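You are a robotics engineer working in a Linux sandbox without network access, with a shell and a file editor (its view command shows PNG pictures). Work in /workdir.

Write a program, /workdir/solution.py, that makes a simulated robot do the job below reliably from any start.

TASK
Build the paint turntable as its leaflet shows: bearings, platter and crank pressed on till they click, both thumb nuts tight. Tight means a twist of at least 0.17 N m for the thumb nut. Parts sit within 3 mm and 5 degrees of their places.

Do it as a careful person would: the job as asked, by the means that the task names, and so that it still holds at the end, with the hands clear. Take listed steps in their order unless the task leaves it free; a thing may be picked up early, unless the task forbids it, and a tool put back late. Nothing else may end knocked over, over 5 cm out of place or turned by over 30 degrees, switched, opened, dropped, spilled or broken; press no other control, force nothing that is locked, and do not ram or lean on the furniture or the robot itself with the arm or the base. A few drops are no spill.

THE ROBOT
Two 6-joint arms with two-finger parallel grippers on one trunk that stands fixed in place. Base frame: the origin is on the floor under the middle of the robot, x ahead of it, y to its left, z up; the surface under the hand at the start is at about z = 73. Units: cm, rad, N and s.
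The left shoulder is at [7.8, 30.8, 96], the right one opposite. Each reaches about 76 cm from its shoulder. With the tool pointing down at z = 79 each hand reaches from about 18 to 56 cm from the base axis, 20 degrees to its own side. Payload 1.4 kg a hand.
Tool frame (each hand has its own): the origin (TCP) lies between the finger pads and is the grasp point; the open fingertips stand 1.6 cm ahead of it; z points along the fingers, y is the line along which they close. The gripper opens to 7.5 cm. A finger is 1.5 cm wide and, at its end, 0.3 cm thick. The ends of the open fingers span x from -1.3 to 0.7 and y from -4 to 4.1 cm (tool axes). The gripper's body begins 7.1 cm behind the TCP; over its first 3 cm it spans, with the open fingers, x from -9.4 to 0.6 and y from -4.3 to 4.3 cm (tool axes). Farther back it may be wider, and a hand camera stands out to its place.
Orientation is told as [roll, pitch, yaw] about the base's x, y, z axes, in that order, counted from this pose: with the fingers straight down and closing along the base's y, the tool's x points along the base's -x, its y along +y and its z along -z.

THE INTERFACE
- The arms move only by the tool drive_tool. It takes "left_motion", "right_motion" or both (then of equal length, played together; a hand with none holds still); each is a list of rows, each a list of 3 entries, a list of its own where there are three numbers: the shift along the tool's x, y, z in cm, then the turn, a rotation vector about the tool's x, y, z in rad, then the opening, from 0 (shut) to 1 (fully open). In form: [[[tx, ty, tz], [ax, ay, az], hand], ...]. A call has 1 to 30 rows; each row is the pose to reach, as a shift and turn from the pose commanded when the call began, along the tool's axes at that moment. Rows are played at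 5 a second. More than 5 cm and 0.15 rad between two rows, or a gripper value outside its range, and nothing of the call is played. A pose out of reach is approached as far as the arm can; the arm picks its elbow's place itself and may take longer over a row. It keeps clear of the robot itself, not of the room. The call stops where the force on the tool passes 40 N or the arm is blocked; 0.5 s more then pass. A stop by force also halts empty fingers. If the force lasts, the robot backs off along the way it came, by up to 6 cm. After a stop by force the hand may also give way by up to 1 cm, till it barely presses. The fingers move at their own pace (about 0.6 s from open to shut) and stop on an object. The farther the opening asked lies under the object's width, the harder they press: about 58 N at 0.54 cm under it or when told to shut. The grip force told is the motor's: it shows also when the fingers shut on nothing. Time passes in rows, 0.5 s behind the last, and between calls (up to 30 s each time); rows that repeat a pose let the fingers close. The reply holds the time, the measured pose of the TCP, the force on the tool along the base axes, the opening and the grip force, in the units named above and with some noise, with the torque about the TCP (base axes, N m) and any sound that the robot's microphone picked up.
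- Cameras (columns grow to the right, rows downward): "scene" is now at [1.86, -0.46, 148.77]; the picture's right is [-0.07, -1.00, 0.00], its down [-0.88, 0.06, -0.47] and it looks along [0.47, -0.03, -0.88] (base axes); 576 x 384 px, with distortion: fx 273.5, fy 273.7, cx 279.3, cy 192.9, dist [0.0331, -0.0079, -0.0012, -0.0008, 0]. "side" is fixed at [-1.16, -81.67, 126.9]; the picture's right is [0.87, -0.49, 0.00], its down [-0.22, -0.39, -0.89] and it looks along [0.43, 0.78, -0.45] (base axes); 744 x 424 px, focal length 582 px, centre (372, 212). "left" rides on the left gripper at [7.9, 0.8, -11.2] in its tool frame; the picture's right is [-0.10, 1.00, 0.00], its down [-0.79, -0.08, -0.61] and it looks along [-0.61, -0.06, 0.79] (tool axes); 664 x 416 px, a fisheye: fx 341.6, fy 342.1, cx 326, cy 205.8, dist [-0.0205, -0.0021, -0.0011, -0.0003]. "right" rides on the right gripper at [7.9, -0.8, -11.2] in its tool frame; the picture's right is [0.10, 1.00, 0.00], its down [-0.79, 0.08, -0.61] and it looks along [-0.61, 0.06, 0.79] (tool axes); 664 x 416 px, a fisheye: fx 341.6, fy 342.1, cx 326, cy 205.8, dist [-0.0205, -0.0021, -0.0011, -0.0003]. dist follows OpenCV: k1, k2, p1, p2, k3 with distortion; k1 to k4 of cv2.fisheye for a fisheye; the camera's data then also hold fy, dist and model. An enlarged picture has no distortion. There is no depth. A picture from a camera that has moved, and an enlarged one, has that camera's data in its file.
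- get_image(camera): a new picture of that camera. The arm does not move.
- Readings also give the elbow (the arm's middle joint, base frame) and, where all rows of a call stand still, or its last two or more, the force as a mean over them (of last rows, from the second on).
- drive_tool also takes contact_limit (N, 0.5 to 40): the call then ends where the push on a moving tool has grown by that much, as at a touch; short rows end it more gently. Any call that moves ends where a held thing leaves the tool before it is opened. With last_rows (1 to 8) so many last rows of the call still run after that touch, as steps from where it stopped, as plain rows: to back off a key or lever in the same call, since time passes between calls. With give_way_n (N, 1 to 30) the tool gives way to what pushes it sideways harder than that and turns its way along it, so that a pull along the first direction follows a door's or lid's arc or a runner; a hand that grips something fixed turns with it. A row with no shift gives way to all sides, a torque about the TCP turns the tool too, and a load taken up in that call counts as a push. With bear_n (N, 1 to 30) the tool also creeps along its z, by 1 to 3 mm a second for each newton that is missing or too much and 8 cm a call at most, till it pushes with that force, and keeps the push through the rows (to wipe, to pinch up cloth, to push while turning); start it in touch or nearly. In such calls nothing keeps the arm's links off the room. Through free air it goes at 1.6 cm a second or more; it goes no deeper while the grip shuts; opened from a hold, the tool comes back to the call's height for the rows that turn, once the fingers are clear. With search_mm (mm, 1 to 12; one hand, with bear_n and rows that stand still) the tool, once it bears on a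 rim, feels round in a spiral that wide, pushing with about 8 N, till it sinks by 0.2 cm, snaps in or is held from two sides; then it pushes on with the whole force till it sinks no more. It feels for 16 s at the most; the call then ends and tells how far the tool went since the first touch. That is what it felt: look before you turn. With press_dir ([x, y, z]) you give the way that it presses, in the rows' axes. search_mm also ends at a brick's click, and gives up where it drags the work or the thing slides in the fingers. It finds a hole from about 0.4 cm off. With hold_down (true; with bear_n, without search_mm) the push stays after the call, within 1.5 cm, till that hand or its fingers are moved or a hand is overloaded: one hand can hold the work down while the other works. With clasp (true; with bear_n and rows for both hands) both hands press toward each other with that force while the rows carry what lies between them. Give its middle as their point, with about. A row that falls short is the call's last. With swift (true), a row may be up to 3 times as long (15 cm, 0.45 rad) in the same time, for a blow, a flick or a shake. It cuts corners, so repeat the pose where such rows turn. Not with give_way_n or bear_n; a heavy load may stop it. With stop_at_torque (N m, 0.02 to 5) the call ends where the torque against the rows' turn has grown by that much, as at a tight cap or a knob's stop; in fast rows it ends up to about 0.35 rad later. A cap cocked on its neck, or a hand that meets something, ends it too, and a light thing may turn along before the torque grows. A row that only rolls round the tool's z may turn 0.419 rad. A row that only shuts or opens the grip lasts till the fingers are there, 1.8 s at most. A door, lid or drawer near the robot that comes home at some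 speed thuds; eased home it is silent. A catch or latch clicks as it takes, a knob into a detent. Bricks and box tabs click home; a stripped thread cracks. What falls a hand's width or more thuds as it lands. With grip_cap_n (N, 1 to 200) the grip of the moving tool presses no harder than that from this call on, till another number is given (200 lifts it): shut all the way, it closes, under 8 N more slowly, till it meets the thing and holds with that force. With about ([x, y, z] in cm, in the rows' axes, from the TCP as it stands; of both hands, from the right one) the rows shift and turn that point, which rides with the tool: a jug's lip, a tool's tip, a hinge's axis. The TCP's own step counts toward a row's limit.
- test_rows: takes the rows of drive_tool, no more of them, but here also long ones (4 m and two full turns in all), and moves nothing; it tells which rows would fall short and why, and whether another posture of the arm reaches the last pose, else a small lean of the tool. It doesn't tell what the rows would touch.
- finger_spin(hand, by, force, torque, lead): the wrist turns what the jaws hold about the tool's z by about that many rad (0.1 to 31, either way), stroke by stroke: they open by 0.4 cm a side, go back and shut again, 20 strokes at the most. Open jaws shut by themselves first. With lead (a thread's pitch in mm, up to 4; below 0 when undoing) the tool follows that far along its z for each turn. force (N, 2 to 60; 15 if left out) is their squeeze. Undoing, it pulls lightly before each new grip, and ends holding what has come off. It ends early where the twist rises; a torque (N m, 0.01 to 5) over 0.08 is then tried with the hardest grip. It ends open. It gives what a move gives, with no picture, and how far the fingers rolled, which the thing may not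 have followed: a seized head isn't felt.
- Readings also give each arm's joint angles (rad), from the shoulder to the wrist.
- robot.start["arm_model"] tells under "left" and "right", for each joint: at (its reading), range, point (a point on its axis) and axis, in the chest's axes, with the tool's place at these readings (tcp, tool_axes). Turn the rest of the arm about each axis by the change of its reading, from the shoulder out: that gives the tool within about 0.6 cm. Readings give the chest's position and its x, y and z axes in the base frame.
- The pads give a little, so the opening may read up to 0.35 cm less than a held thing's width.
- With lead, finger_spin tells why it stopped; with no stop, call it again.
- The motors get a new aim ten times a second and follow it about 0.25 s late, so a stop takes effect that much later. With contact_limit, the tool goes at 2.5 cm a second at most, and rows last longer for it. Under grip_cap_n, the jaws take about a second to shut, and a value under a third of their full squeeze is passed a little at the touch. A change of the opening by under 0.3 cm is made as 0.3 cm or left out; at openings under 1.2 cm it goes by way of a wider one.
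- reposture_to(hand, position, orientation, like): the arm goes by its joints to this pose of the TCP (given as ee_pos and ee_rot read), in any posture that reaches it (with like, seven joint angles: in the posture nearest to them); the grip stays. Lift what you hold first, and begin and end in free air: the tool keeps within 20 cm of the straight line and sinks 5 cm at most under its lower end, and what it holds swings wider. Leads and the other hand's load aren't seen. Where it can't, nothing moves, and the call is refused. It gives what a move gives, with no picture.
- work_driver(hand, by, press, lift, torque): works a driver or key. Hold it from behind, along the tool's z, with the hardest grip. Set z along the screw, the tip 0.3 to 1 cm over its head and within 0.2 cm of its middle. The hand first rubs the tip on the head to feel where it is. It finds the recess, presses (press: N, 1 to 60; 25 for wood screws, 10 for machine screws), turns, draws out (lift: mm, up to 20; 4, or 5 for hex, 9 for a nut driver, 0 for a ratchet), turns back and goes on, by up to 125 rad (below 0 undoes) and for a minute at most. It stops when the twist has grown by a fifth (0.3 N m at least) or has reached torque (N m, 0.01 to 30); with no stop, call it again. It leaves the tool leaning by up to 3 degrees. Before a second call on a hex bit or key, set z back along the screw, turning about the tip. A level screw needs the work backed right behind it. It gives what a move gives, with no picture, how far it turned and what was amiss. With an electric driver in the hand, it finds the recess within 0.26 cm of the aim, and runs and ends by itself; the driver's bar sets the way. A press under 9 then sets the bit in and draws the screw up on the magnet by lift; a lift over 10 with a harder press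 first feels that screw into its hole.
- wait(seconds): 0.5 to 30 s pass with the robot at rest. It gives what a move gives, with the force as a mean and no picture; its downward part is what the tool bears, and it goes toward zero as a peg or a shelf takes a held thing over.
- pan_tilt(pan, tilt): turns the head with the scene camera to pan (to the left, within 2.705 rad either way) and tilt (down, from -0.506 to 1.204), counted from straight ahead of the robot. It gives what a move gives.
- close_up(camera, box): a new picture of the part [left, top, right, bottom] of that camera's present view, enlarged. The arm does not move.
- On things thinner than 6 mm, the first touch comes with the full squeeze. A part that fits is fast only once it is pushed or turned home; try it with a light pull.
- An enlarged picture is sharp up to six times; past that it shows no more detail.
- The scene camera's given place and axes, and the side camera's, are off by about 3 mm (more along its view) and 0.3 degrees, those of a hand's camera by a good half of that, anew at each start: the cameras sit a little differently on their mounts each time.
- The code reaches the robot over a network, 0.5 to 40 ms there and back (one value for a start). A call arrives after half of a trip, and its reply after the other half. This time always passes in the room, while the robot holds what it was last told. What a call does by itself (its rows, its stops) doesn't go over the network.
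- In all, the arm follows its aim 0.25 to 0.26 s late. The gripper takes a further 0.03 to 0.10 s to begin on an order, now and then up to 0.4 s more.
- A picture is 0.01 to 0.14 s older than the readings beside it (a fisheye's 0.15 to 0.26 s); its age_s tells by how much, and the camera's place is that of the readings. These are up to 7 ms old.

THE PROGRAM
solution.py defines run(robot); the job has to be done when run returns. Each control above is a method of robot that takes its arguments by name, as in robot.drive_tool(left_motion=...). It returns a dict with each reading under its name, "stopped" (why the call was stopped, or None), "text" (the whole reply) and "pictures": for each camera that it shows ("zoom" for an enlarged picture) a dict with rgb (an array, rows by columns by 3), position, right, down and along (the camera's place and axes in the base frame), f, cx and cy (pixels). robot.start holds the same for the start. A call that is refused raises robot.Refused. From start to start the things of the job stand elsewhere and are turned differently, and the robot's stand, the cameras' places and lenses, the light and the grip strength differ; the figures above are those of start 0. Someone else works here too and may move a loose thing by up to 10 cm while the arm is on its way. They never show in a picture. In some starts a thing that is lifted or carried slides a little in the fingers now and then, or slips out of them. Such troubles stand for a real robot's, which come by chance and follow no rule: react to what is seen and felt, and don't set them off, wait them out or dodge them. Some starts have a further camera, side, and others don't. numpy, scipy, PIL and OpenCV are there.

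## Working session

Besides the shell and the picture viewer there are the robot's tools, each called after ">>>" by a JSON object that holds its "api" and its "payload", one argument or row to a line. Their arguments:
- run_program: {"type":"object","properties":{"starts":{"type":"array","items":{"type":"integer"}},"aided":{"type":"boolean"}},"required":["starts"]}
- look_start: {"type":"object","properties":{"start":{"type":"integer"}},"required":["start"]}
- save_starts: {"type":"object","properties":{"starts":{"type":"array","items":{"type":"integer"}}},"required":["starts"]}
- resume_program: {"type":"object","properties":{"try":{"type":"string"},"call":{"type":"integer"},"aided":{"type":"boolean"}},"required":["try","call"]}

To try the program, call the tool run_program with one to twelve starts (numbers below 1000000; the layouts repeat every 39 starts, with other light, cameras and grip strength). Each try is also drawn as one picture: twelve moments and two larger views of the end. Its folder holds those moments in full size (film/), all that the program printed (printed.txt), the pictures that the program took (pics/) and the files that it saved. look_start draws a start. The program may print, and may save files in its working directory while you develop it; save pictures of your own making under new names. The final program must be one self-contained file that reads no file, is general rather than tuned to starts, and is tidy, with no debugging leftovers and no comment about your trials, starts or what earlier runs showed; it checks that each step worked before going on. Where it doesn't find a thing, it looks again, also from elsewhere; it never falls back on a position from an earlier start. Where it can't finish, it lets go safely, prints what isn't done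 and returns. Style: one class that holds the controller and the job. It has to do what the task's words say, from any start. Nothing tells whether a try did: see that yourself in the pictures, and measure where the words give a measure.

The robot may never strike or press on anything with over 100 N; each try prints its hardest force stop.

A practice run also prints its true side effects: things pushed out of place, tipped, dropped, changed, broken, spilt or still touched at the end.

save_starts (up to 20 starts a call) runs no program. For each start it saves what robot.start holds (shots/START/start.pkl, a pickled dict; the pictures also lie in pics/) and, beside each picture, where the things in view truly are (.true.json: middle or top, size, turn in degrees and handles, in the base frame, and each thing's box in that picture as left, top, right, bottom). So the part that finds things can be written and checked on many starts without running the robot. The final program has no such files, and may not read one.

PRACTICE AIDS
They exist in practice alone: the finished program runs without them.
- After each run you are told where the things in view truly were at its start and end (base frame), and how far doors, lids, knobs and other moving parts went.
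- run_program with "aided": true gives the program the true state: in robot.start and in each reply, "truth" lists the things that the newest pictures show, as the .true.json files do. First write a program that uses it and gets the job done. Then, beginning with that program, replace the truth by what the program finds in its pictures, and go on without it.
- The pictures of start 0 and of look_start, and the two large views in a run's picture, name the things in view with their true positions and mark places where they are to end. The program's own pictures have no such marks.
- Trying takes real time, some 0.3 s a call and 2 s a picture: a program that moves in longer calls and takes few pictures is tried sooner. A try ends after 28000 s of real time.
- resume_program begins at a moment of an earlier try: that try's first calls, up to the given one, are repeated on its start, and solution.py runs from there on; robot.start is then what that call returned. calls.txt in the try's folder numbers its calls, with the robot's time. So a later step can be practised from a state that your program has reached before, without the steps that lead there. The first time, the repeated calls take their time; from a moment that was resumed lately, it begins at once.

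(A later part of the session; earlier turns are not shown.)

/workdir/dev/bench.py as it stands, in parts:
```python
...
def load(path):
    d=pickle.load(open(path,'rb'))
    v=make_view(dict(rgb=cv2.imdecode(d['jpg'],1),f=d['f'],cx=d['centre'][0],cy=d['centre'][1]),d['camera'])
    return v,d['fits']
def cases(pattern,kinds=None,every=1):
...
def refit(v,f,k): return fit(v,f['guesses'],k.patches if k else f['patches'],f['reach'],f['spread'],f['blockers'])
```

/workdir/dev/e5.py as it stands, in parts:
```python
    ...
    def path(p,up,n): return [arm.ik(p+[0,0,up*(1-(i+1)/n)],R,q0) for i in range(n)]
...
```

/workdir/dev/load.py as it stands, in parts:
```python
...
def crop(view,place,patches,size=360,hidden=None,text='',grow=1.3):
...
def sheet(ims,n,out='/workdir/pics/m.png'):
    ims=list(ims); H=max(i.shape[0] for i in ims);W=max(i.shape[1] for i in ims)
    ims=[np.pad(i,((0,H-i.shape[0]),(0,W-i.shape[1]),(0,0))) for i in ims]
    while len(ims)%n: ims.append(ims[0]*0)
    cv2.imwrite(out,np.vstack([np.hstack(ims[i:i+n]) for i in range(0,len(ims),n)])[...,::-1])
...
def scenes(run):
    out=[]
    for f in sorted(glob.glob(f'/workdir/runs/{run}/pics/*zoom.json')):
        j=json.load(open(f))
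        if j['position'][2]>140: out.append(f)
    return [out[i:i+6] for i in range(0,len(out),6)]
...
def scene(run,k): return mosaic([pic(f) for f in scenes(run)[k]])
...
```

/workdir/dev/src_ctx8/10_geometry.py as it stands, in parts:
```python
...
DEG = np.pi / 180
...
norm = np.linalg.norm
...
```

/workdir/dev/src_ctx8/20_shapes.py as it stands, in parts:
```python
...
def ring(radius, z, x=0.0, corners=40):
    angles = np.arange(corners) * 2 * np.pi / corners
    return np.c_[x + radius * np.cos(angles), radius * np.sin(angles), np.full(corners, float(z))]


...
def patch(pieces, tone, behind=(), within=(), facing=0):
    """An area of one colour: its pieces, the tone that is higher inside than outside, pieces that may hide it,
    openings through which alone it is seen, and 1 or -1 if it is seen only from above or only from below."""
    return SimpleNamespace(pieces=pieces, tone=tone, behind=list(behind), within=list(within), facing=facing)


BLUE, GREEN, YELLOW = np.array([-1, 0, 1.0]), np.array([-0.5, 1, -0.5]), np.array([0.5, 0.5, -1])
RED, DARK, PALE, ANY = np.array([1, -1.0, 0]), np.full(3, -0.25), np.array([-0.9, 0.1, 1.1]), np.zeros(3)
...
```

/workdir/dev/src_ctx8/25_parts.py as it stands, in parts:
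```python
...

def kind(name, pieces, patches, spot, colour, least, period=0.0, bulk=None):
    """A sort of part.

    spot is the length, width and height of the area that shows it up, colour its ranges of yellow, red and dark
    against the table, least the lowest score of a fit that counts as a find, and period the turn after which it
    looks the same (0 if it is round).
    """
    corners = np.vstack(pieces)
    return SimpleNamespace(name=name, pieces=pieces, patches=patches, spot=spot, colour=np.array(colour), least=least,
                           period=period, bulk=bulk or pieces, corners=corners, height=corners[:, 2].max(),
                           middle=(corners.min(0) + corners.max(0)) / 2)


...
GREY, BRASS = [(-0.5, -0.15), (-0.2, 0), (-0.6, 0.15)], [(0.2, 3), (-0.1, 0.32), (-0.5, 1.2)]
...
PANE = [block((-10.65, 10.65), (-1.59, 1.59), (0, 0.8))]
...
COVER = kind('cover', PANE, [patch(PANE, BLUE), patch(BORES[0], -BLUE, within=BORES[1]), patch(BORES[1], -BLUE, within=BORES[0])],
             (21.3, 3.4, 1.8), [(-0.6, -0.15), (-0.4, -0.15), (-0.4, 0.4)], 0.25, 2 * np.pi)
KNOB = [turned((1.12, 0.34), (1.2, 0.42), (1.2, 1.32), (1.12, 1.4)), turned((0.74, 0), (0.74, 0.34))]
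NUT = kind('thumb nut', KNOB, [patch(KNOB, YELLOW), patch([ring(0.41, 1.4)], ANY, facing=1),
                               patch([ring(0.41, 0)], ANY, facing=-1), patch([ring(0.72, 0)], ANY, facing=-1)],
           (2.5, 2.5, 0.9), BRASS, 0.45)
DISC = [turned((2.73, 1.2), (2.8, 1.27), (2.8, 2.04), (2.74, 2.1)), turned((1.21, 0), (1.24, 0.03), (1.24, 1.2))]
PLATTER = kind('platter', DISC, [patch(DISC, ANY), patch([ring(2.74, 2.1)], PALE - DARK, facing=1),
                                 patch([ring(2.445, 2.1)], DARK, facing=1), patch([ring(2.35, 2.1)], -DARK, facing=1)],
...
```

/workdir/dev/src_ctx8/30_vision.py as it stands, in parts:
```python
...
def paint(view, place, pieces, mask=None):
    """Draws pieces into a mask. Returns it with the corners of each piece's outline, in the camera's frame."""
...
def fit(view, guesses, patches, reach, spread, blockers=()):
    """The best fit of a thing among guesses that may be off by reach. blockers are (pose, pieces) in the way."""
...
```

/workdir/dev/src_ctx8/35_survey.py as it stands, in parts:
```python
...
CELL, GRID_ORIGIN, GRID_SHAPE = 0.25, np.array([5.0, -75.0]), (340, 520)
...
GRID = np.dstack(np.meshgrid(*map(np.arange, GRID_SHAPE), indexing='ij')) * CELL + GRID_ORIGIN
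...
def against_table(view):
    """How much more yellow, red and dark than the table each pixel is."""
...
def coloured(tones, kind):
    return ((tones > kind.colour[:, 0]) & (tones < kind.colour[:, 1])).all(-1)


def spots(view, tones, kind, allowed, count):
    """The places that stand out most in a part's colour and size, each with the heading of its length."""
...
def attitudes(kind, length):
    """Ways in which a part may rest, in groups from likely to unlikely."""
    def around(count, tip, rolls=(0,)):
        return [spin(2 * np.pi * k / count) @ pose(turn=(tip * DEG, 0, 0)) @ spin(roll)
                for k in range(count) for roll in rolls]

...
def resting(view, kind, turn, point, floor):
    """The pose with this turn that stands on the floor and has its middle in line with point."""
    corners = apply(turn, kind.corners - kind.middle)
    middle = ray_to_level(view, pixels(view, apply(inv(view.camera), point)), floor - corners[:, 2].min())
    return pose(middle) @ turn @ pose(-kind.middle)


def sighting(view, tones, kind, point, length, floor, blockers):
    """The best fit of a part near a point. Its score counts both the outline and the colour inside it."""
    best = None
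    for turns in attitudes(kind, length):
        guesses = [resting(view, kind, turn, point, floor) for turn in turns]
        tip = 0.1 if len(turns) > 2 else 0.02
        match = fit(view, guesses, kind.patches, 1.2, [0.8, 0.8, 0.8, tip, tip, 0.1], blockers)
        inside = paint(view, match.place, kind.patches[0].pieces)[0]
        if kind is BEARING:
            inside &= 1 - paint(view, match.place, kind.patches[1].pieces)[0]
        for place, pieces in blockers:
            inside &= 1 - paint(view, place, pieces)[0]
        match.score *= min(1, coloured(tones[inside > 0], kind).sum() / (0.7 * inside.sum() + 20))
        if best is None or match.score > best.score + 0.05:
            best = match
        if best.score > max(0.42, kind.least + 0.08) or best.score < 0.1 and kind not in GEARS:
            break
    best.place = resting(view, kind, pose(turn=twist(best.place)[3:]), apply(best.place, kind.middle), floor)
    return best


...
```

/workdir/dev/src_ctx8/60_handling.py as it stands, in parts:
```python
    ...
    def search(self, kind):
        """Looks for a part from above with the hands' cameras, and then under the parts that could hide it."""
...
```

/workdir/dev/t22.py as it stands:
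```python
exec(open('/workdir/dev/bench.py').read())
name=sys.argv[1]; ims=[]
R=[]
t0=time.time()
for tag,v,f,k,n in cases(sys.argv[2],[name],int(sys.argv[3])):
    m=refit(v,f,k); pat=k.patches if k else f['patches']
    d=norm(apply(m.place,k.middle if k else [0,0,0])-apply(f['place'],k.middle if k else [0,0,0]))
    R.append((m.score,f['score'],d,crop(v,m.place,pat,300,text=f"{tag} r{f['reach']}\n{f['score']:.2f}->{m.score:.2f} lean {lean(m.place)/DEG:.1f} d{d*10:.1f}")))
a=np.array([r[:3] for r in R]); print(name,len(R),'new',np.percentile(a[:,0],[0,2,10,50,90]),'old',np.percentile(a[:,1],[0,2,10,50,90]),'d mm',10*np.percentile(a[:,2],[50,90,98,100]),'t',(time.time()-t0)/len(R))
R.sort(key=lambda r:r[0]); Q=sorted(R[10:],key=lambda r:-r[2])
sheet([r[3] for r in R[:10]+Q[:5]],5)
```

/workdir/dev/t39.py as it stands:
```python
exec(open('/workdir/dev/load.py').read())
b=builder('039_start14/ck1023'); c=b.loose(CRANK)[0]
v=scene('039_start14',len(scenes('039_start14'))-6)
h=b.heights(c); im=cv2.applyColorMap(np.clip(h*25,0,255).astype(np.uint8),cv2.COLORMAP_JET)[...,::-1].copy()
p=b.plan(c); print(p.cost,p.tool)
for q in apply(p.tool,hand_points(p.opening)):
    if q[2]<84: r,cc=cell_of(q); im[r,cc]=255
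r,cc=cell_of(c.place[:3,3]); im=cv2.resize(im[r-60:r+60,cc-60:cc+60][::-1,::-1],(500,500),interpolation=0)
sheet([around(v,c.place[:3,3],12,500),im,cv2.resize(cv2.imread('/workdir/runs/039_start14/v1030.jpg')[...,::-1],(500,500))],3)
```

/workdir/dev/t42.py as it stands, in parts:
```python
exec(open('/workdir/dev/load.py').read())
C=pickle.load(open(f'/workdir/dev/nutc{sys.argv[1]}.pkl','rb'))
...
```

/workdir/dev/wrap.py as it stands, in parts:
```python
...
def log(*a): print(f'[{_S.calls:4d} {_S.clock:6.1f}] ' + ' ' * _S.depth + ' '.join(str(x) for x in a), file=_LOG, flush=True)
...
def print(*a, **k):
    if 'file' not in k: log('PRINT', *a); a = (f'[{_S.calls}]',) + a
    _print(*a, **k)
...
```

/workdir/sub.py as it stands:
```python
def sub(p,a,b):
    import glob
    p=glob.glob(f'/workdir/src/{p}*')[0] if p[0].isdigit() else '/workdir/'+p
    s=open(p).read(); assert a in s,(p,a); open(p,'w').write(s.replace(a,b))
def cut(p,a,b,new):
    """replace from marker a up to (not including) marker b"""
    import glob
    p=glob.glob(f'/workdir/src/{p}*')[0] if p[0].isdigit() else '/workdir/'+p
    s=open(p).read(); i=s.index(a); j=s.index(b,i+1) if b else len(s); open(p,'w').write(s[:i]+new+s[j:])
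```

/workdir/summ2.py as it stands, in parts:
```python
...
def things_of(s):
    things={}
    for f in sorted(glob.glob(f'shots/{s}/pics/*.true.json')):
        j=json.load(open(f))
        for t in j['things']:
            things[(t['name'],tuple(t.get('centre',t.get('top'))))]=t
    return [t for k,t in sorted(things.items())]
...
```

View /workdir/pics/m.png

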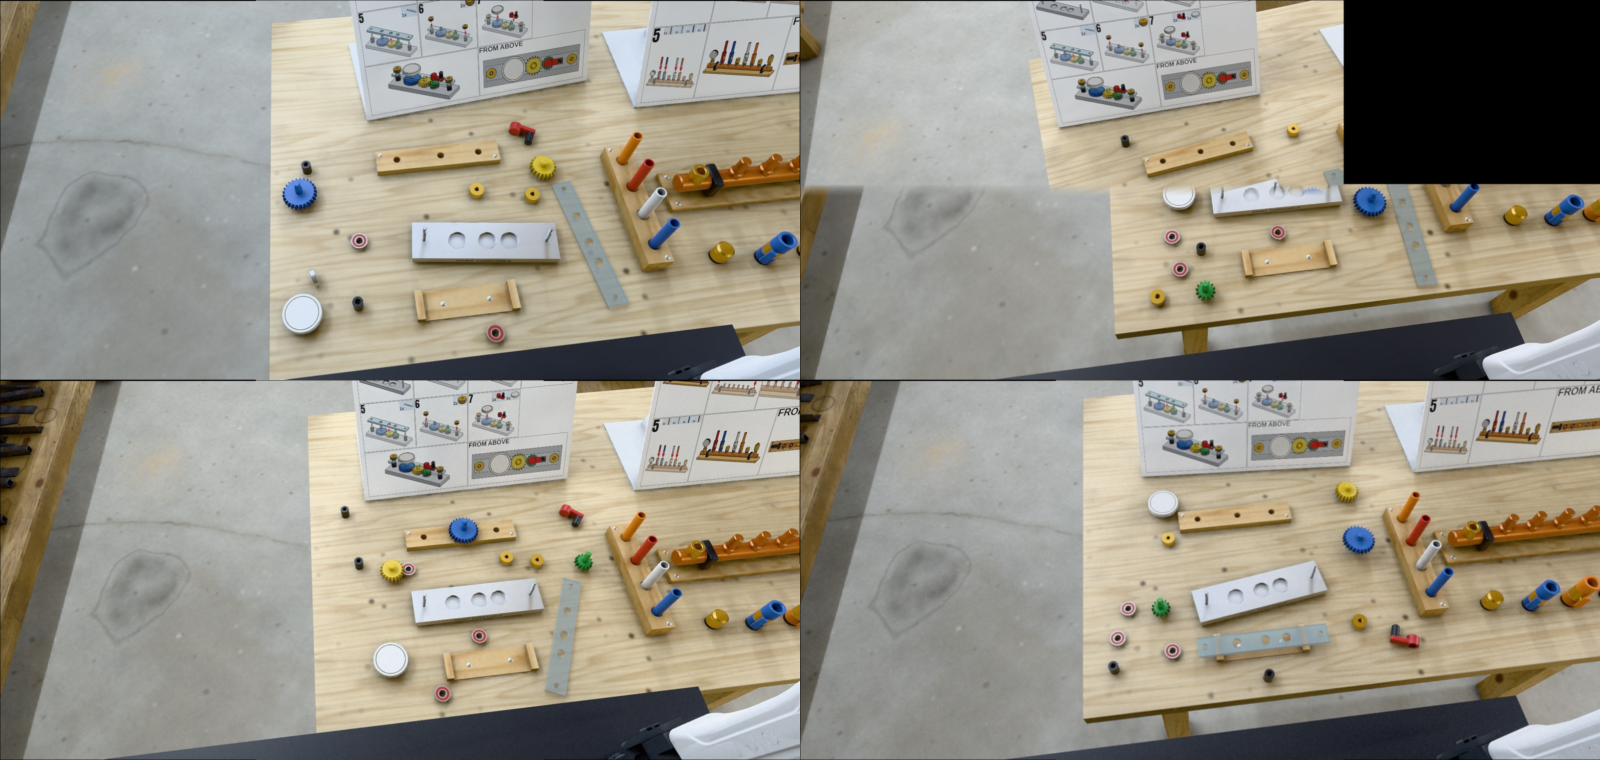

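```bash
cd /workdir && python - <<'EOF'
from sub import *
sub('dev/load.py',"sorted(glob.glob(f'/workdir/runs/{run}/pics/*zoom.json'))","sorted(glob.glob(f'/workdir/runs/{run}/pics/*zoom.json'),key=lambda f:int(os.path.basename(f).split('_')[0]))")
EOF
cat > dev/t44.py <<'EOF'
exec(open('/workdir/dev/load.py').read())
ims=[]
for s,k,p in ((6,19,(33,-34.5)),(8,30,(34.5,-40.4)),(11,1,(31,-30)),(9,34,(30,-30)),(11,0,(27,-19)),(6,0,(25,-16))):
    v=scene(f'039_start{s}',k); t=against_table(v)
    sp=spots(v,t,COVER,np.ones(GRID_SHAPE,bool)&(np.abs(GRID-[40,-20])<[22,30]).all(2),3); print(s,k,[(a[:2],round(b/DEG)) for a,b in sp])
    K=SimpleNamespace(**vars(COVER)); K.colour=np.array([(-.6,-.1),(-.4,-.07),(-.4,.4)])
    sp=spots(v,t,K,np.ones(GRID_SHAPE,bool)&(np.abs(GRID-[40,-20])<[22,30]).all(2),3); print('   ',[(a[:2],round(b/DEG)) for a,b in sp])
    for pt,l in sp[:2]:
        g=[resting(v,COVER,turn,pt,73 if k else 74.2) for turn in attitudes(COVER,l)[0]]
        m=fit(v,g,COVER.patches,1.2,[.8,.8,.8,.02,.02,.1]); ins=paint(v,m.place,PANE)[0]
        print('     ',round(m.score,2),np.percentile(t[ins>0],[15,50,85],axis=0).T.round(2).tolist(),coloured(t[ins>0],COVER).mean().round(2))
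        ims.append(crop(v,m.place,COVER.patches,300))
sheet(ims,4)
EOF
python dev/t44.py
```

```text
6 19 [(array([ 33.  , -33.75]), 8)]
    [(array([ 33.  , -33.75]), 8), (array([ 34. , -17.5]), 84), (array([ 45.75, -32.  ]), 8)]
      0.47 [[-0.26, -0.24, -0.12], [-0.16, -0.14, -0.08], [0.11, 0.12, 0.18]] 0.19
      0.22 [[-0.32, -0.3, -0.26], [-0.13, -0.11, -0.09], [-0.18, -0.12, -0.05]] 0.0
8 30 [(array([ 34.5, -40.5]), 0)]
    [(array([ 35.  , -40.25]), 176), (array([ 20.5, -15. ]), 92), (array([ 42.25, -18.75]), 88)]
      0.45 [[-0.27, -0.24, -0.12], [-0.16, -0.14, -0.08], [0.13, 0.15, 0.2]] 0.19
      0.2 [[-0.23, -0.21, -0.16], [-0.1, -0.09, -0.06], [0.06, 0.17, 0.31]] 0.0
11 1 [(array([ 30.25, -32.25]), 156)]
    [(array([ 30.25, -32.  ]), 156), (array([ 36.75, -18.25]), 88), (array([33.75, -5.75]), 136)]
      0.41 [[-0.25, -0.24, -0.16], [-0.15, -0.14, -0.1], [0.1, 0.12, 0.15]] 0.2
      0.22 [[-0.32, -0.3, -0.27], [-0.13, -0.12, -0.1], [-0.19, -0.15, -0.08]] 0.0
9 34 [(array([ 27.75, -27.75]), 32), (array([ 18.25, -37.  ]), 64)]
    [(array([ 27.5, -28. ]), 32), (array([ 20.25, -12.5 ]), 92), (array([ 39.25, -15.5 ]), 100)]
      0.41 [[-0.35, -0.24, -0.17], [-0.22, -0.15, -0.1], [0.1, 0.12, 0.22]] 0.42
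      0.21 [[-0.22, -0.2, -0.17], [-0.1, -0.08, -0.07], [0.08, 0.18, 0.28]] 0.0
11 0 [(array([ 27.25, -19.25]), 88), (array([27.5 , -6.25]), 88), (array([ 27.  , -32.25]), 88)]
    [(array([ 27.25, -19.25]), 88), (array([28.25, -6.5 ]), 84), (array([ 39.5, -15.5]), 88)]
      0.5 [[-0.36, -0.32, -0.18], [-0.22, -0.2, -0.1], [0.05, 0.1, 0.16]] 0.72
      0.1 [[-0.34, -0.22, 0.02], [-0.21, -0.1, 0.01], [-0.23, 0.05, 0.14]] 0.27
6 0 [(array([ 26.75, -14.  ]), 88), (array([26.5, -1. ]), 92), (array([ 26.5, -27. ]), 88)]
    [(array([ 26.75, -14.  ]), 88), (array([ 35.75, -23.25]), 84), (array([26.5, -1. ]), 92)]
      0.49 [[-0.36, -0.33, -0.19], [-0.23, -0.21, -0.11], [0.05, 0.09, 0.15]] 0.73
      0.15 [[-0.31, -0.27, 0.03], [-0.12, -0.1, 0.01], [-0.2, -0.09, 0.06]] 0.0
```

View /workdir/pics/m.png

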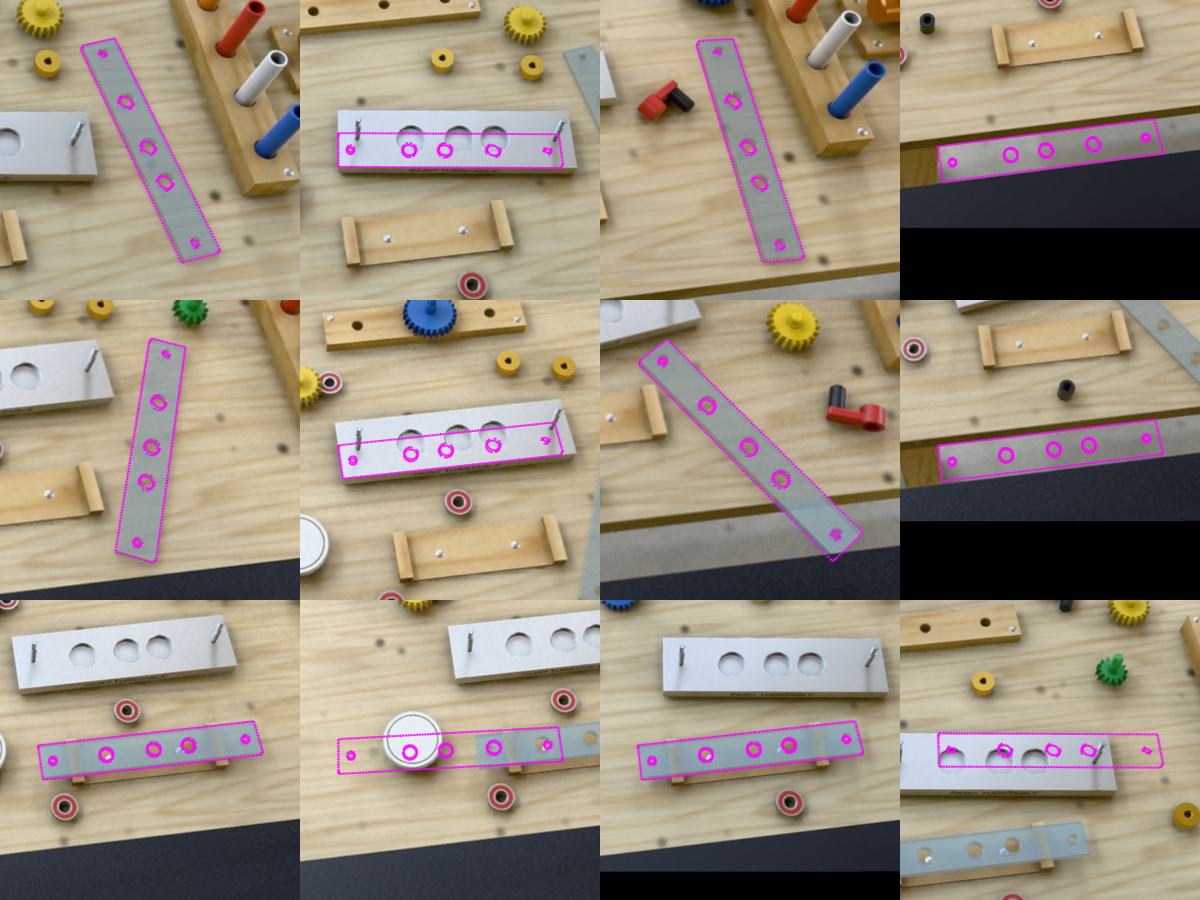

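```bash
cd /workdir && python - <<'EOF'
from sub import *
sub('25',"""def kind(name, pieces, patches, spot, colour, least, period=0.0, bulk=None):""","""def kind(name, pieces, patches, spot, colour, least, period=0.0, bulk=None, fill=0.7):""")
sub('25',"""    against the table, least the lowest score of a fit that counts as a find, and period the turn after which it
    looks the same (0 if it is round).""","""    against the table, least the lowest score of a fit that counts as a find, period the turn after which it
    looks the same (0 if it is round), and fill the least share of its outline that has its colour.""")
sub('25',"""period=period, bulk=bulk or pieces, corners""","""period=period, bulk=bulk or pieces, fill=fill, corners""")
sub('25',"""[(-0.6, -0.15), (-0.4, -0.15), (-0.4, 0.4)], 0.25, 2 * np.pi)""","""[(-0.6, -0.13), (-0.4, -0.1), (-0.4, 0.4)], 0.28, 2 * np.pi)""")
cut('25',"NUT = kind(","DISC = ","""NUT = kind('thumb nut', KNOB,
           [patch(KNOB, YELLOW), patch([ring(0.41, 1.4)], ANY, facing=1), patch([ring(1.16, 1.37)], ANY, facing=1),
            patch([ring(0.41, 0)], ANY, facing=-1), patch([ring(0.72, 0)], ANY, facing=-1)],
           (2.5, 2.5, 0.9), BRASS, 0.44, fill=0.35)
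""")
sub('35',"(0.7 * inside.sum() + 20)","(kind.fill * inside.sum() + 20)")
EOF
sed -n 929,1103p runs/039_start9/log.txt | grep -n "STATE\|fit pic\|!!\|pick(\|=survey" | cut -c1-200 | head -40; python dev/t22.py 'thumb nut' '03[89]*' 7 2>&1 | tail -3
```

```text
2:[1038 1571.5] pick(right crank c16.7 w1.6 o3.4 tilt0 at [ 28.05 -38.71  74.  ] lean 90)
4:[1042 1583.5]  fit pic1042 score 0.60 n 320 d(mm) [-1.73 -0.63 -4.04] (deg) [ 1.69 -0.14 -0.98] at [ 27.61 -38.72  73.94] lean 91.5
6:[1045 1586.6]  fit pic1045 score 0.62 n 323 d(mm) [-1.07 -0.19  0.04] (deg) [-0.47  0.   -0.5 ] at [ 27.57 -38.82  73.93] lean 91.0
11:[1050 1592.1]  fit pic1050 score 0.61 n 238 d(mm) [-0.14  0.57  0.13] (deg) [-0.96  0.3   0.3 ] at [ 28.06 -38.96  79.64] lean 90.0
22:[1064 1607.6] =survey  missing  base [ 40.62 -15.72  74.6 ] -81.3
23:[1064 1607.6] pick(right crank c50.0 w4.5 o6.3 tilt28 at [ 30.76 -32.24  74.  ] lean 90)
25:[1068 1619.0]  fit pic1068 score 0.59 n 306 d(mm) [ 4.23 -0.46 -1.26] (deg) [1.41 0.18 1.53] at [ 30.33 -32.2   73.92] lean 91.6
27:[1071 1622.1]  fit pic1071 score 0.54 n 300 d(mm) [ 0.37 -0.25 -0.39] (deg) [ 1.94 -0.27  1.14] at [ 30.28 -32.22  73.89] lean 93.5
35:[1080 1631.7]  fit pic1080 score 0.46 n 228 d(mm) [-0.35  1.36  0.64] (deg) [ 1.09 -0.27 -5.61] at [ 30.86 -32.34  79.51] lean 94.6
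46:[1094 1652.6] =survey  missing  base [ 40.62 -15.72  74.6 ] -81.3
47:[1094 1652.6] STATE crank1 tipped [(array([26.26, -2.56, 73.01]), 0, 0.56)]
49:[1094 1652.6] STATE crank1 dropped [(array([26.26, -2.56, 73.01]), 0, 0.56)]
52:[1094 1652.6]  pick(right crank c0.9 w4.5 o6.3 tilt0 at [26.26 -2.56 73.01] lean 0)
54:[1097 1669.6]   fit pic1097 score 0.23 n 224 d(mm) [-1.74  0.48  9.23] (deg) [ 5.18 -9.95 -3.69] at [26.09 -2.49 73.93] lean 11.6
55:[1097 1669.6]   fit pic1097 score 0.28 n 282 d(mm) [-6.39  1.82  6.47] (deg) [-12.36  14.67  -1.42] at [25.65 -1.7  74.31] lean 79.8
56:[1097 1669.6]   fit pic1097 score 0.34 n 213 d(mm) [-4.03 -2.73  4.7 ] (deg) [1.8  8.81 3.14] at [25.82 -2.56 75.53] lean 171.0
57:[1097 1669.6]   !! pick Setback the crank is not where it was
68:[1109 1682.3] =survey  missing  base [ 40.62 -15.72  74.6 ] -81.3
70:[1109 1682.3]  pick(right crank c0.9 w4.5 o6.3 tilt2 at [26.29 -2.59 73.03] lean 2)
72:[1112 1699.3]   fit pic1112 score 0.24 n 224 d(mm) [-1.43 -0.35  9.12] (deg) [ 5.38 -8.93 -5.03] at [26.13 -2.57 73.94] lean 11.1
73:[1112 1699.3]   fit pic1112 score 0.27 n 284 d(mm) [-6.05  1.15  7.34] (deg) [-13.1   14.16  -0.31] at [25.71 -1.74 74.24] lean 78.9
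74:[1112 1699.3]   fit pic1112 score 0.35 n 212 d(mm) [-3.87 -1.52  4.44] (deg) [1.45 9.49 3.74] at [25.86 -2.62 75.56] lean 170.4
75:[1112 1699.3]   !! pick Setback the crank is not where it was
86:[1124 1712.0] =survey  missing  base [ 40.62 -15.72  74.6 ] -81.3
88:[1124 1712.0]  pick(right crank c0.9 w4.5 o6.3 tilt3 at [26.29 -2.67 73.05] lean 3)
90:[1127 1728.7]   fit pic1127 score 0.22 n 227 d(mm) [-2.05 -0.09  8.85] (deg) [ 4.84 -7.96 -4.65] at [26.07 -2.59 73.93] lean 10.1
91:[1127 1728.7]   fit pic1127 score 0.25 n 285 d(mm) [-6.3   1.09  6.76] (deg) [-13.93  13.95  -0.31] at [25.67 -1.75 74.23] lean 78.0
92:[1127 1728.7]   fit pic1127 score 0.38 n 233 d(mm) [-4.8  -2.9   5.59] (deg) [-0.45 13.55  6.44] at [25.76 -2.54 75.44] lean 166.4
93:[1127 1728.7]   !! pick Setback the crank is not where it was
104:[1139 1741.5] =survey  missing crank base [ 40.62 -15.72  74.6 ] -81.3
125:[1154 1777.1]    fit pic1154 score 0.46 n 83 d(mm) [-4.82 -2.79 16.33] (deg) [-169.26  -12.21  -47.01] at [25.26 -2.97 73.83] lean 87.6
126:[1154 1777.1]    fit pic1154 score 0.41 n 74 d(mm) [-7.87  1.61 18.87] (deg) [ 1.76 43.3  -1.35] at [25.02 -2.48 74.11] lean 136.7
127:[1154 1777.1]    fit pic1154 score 0.20 n 91 d(mm) [16.2   1.86 33.16] (deg) [-16.38 132.63  -4.82] at [28.91 -6.66 74.04] lean 93.4
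128:[1154 1777.1]    fit pic1154 score 0.34 n 35 d(mm) [22.7   5.33 28.49] (deg) [  19.51 -162.99   -2.02] at [26.08 -2.68 74.31] lean 88.6
129:[1154 1777.1]    fit pic1154 score 0.41 n 33 d(mm) [20.5   2.25 -2.6 ] (deg) [   1.99   -2.96 -179.52] at [25.9  -1.08 76.26] lean 177.7
132:[1154 1777.1]    fit pic1154 score 0.46 n 83 d(mm) [-4.82 -2.79 16.33] (deg) [-169.26  -12.21  -47.01] at [25.26 -2.97 73.83] lean 87.6
133:[1154 1777.1]    fit pic1154 score 0.41 n 74 d(mm) [-7.87  1.61 18.87] (deg) [ 1.76 43.3  -1.35] at [25.02 -2.48 74.11] lean 136.7
134:[1154 1777.1]    fit pic1154 score 0.20 n 91 d(mm) [16.2   1.86 33.16] (deg) [-16.38 132.63  -4.82] at [28.91 -6.66 74.04] lean 93.4
135:[1154 1777.1]    fit pic1154 score 0.34 n 35 d(mm) [22.7   5.33 28.49] (deg) [  19.51 -162.99   -2.02] at [26.08 -2.68 74.31] lean 88.6
136:[1154 1777.1]    fit pic1154 score 0.41 n 33 d(mm) [20.5   2.25 -2.6 ] (deg) [   1.99   -2.96 -179.52] at [25.9  -1.08 76.26] lean 177.7
thumb nut 195 new [0.02 0.08 0.13 0.39 0.66] old [0.01 0.1  0.16 0.44 0.69] d mm [ 0.7   5.98 13.53 18.76] t 0.08351582991771209
```

View /workdir/pics/m.png

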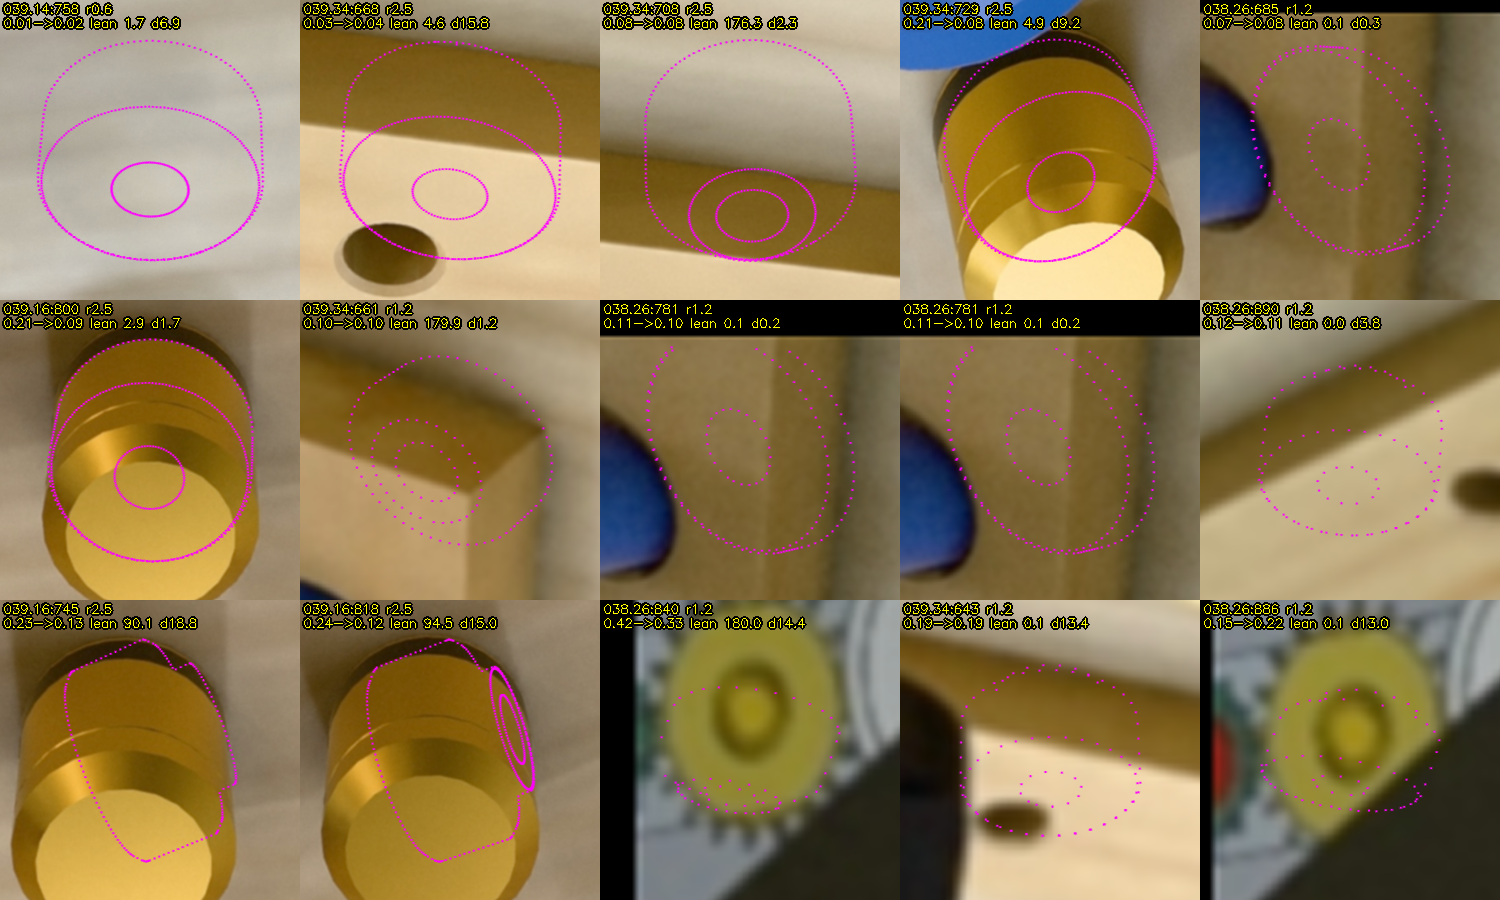

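```bash
cd /workdir && cat dev/bench.py && cat > dev/t45.py <<'EOF'
exec(open('/workdir/dev/bench.py').read())
R={}
for tag,v,f,k,n in cases('03[89]*',['thumb nut'],3):
    if f['score']<.27 or f['reach'] in (1.2,): continue
    m=refit(v,f,k); d=(m.place-f['place'])[:3,3]
    R.setdefault(round(f['reach'],2),[]).append((m.score,f['score'],norm(d[:2])*10,d[2]*10))
for r,a in sorted(R.items()):
    a=np.array(a); print(r,len(a),'new',np.percentile(a[:,0],[0,10,50]),'old',np.percentile(a[:,1],[0,10,50]),'dxy',np.percentile(a[:,2],[50,90,100]),'dz',np.percentile(a[:,3],[0,10,50,90,100]))
v=scene('039_start9',36)
sheet([cv2.resize(cv2.imread('/workdir/runs/039_start9/v1097.jpg')[...,::-1],(500,500)),around(scene('039_start9',37),np.array([26.3,-2.5,74]),5,500)],2)
EOF
python dev/t45.py
```

```text
exec(open('/workdir/dev/load.py').read())
KINDS={k.name:k for k in KIT}
def kind_of(f):
    p=f['patches'][0].pieces[0]
    for k in KIT:
        q=k.patches[0].pieces
        if k is not BASE and len(q)==len(f['patches'][0].pieces) and q[0].shape==p.shape and np.allclose(q[0],p,atol=.03): return k
    n=sum(len(x.pieces) for x in f['patches'])
    if p.shape==DISC[0].shape and abs(p[:,2].max()-2.1)<.01: return PLATTER
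    return None
def load(path):
    d=pickle.load(open(path,'rb'))
    v=make_view(dict(rgb=cv2.imdecode(d['jpg'],1),f=d['f'],cx=d['centre'][0],cy=d['centre'][1]),d['camera'])
    return v,d['fits']
def cases(pattern,kinds=None,every=1):
    n=0
    for path in sorted(glob.glob('/workdir/runs/'+pattern+'/v*.pkl')):
        d=pickle.load(open(path,'rb'))
        for i,f in enumerate(d['fits']):
            k=kind_of(f); name=k.name if k else 'base' if len(f['patches'])>1 else 'fingers'
            if kinds and name not in kinds: continue
            n+=1
            if n%every: continue
            yield path[14:-4].replace('_start','.').replace('/v',':'),load(path)[0],f,k,name
def refit(v,f,k): return fit(v,f['guesses'],k.patches if k else f['patches'],f['reach'],f['spread'],f['blockers'])
0.5 129 new [0.52 0.58 0.65] old [0.55 0.6  0.66] dxy [0.13 0.17 0.19] dz [0.02 0.1  0.18 0.37 0.54]
0.52 31 new [0.5  0.53 0.6 ] old [0.56 0.59 0.64] dxy [0.08 0.26 0.39] dz [0.06 0.07 0.12 0.33 0.39]
0.6 27 new [0.38 0.4  0.54] old [0.46 0.47 0.58] dxy [0.51 1.13 2.96] dz [-0.04  0.36  0.74  3.01  3.56]
0.76 5 new [0.47 0.5  0.56] old [0.54 0.57 0.64] dxy [0.22 0.59 0.64] dz [0.18 0.18 0.26 0.47 0.61]
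1.0 15 new [0.44 0.48 0.64] old [0.32 0.52 0.64] dxy [0.22 1.64 2.73] dz [-0.01  0.01  0.29  3.21  5.73]
2.5 10 new [0.27 0.28 0.46] old [0.27 0.28 0.54] dxy [0.38 1.5  2.85] dz [-0.12  0.19  0.78  1.95  2.14]
```

View /workdir/pics/m.png

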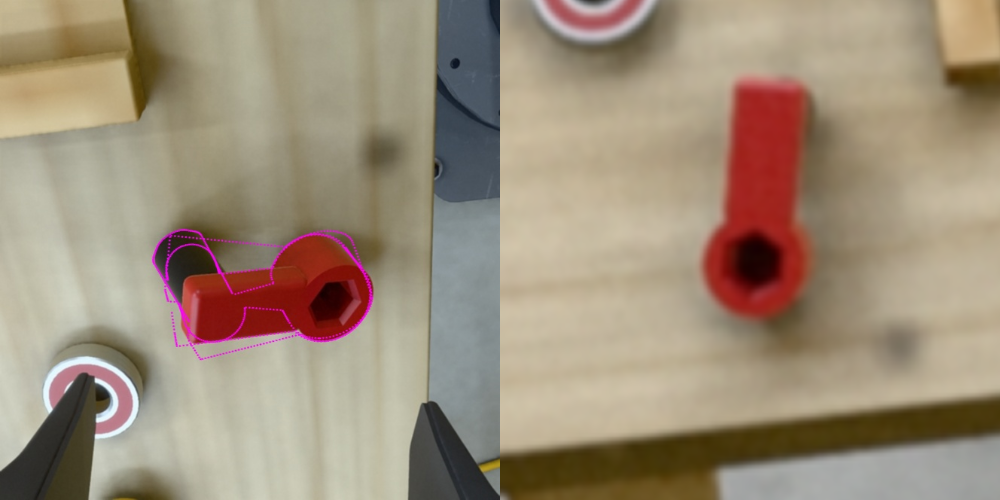

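```bash
cd /workdir && python - <<'EOF'
import glob,re,numpy as np
np.set_printoptions(precision=1,suppress=True,linewidth=170)
A=[]
for f in glob.glob('runs/03[89]_*/log.txt'):
    L=open(f).read().split('\n')
    for i,l in enumerate(L):
        if re.search(r'\s close_in\(',l):
            m=re.search(r'err\(mm\) \[(.*?)\]',L[i-1]); 
            e=[k for k in range(i,min(i+14,len(L))) if '=close_in' in L[k]]
            if m and e: A.append((*map(float,m.group(1).split()),*map(float,re.search(r'd\(mm\) \[(.*?)\]',L[e[0]]).group(1).split()),int(re.search(r'start(\d+)',f).group(1)),int(l[1:5])))
A=np.array(A); print(len(A)); print(np.percentile(A[:,:6],[0,1,10,50,90,97,99,100],axis=0)); print(A[np.argsort(-A[:,2])[:10]]); print(A[np.argsort(-A[:,5])[:8]])
EOF
```

```text
292
[[-6.7 -6.8 -4.8 -8.3 -4.3 -4.1]
 [-3.4 -3.2 -3.4 -1.9 -1.1 -3.4]
 [-1.5 -1.6 -1.3 -0.8 -0.7 -1.1]
 [ 0.  -0.2  0.1  0.   0.   0.1]
 [ 1.7  1.3  1.7  0.7  0.7  1.1]
 [ 3.   2.   3.1  1.1  1.   2.2]
 [ 4.2  3.1  5.6  1.6  1.1  3.6]
 [ 4.6  3.2 36.2  3.2  2.2 32.4]]
[[   1.5   -6.8   36.2   -8.3   -4.3   32.4    9.   100. ]
 [  -3.8    2.1   25.1   -0.5   -0.4   25.5   14.  1031. ]
 [   1.5    0.7    6.3    3.2    2.2    4.9   11.   894. ]
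 [   3.     0.6    5.5    0.8    0.3    0.9   10.   192. ]
 [   2.2   -0.9    5.4   -0.6    0.1    0.6   37.   937. ]
 [   2.    -0.6    4.8    1.3   -0.2    3.5    3.   166. ]
 [   1.5    0.1    3.6    1.2   -0.2    2.1    3.   476. ]
 [   2.8   -0.7    3.3    2.8    0.2    2.2    6.    74. ]
 [   2.5    0.5    3.2    1.5   -0.4    2.5   14.   241. ]
 [   3.4   -1.3    3.     1.    -0.5    0.8   11.  1101. ]]
[[   1.5   -6.8   36.2   -8.3   -4.3   32.4    9.   100. ]
 [  -3.8    2.1   25.1   -0.5   -0.4   25.5   14.  1031. ]
 [   1.5    0.7    6.3    3.2    2.2    4.9   11.   894. ]
 [   2.    -0.6    4.8    1.3   -0.2    3.5    3.   166. ]
 [   0.4    0.8    2.7    0.4    0.8    3.4    8.   488. ]
 [  -0.8    1.6    2.1    2.    -0.6    2.7   11.   529. ]
 [   2.5    0.5    3.2    1.5   -0.4    2.5   14.   241. ]
 [   4.6   -2.4    2.3    0.6   -0.1    2.4   16.   467. ]]
```

```bash
cd /workdir && python - <<'EOF'
import sys; sys.path.insert(0,'.')
from summ2 import things_of
for t in things_of(14): print(t['name'],t['centre'],t.get('size'),t.get('tilt'))
EOF
python dev/t39.py
```

```text
ball bearing [30.0, 0.7, 73.4] [2.6, 2.6, 0.8] 0
ball bearing [34.8, -29.4, 73.4] [2.6, 2.6, 0.8] 0
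ball bearing [36.7, 6.8, 73.4] [2.6, 2.6, 0.8] 0
blue gear [62.4, -23.7, 75.3] [5.6, 5.5, 4.7] 22
blue pipe [36.5, -43.5, 78.1] [1.6, 1.6, 9.0] 0
clear cover [32.1, -14.5, 74.6] [21.3, 3.2, 0.8] 0
green gear [45.4, 3.5, 75.3] [3.2, 3.1, 4.7] 0
red crank [43.6, -38.8, 73.9] [4.5, 2.0, 3.0] 90
spacer sleeve [40.1, -1.4, 74.0] [1.6, 1.6, 2.0] 0
spacer sleeve [63.1, -11.0, 74.0] [1.6, 1.6, 2.0] 0
thumb nut [31.1, -36.2, 73.7] [2.4, 2.4, 1.4] 0
thumb nut [59.5, -35.2, 73.7] [2.4, 2.4, 1.4] 0
turntable base [45.1, -21.2, 75.8] [22.5, 6.0, 5.5] 0
white pipe [41.5, -43.5, 78.1] [1.6, 1.6, 9.0] 0
white platter [53.1, 8.8, 74.0] [5.6, 5.6, 2.1] 0
yellow gear [61.2, -5.3, 74.6] [4.4, 4.4, 3.3] 29
63.254241990021015 [[ -0.57  -0.79  -0.25  43.09]
 [ -0.72   0.62  -0.32 -38.97]
 [  0.41   0.    -0.91  74.91]
 [  0.     0.     0.     1.  ]]
```

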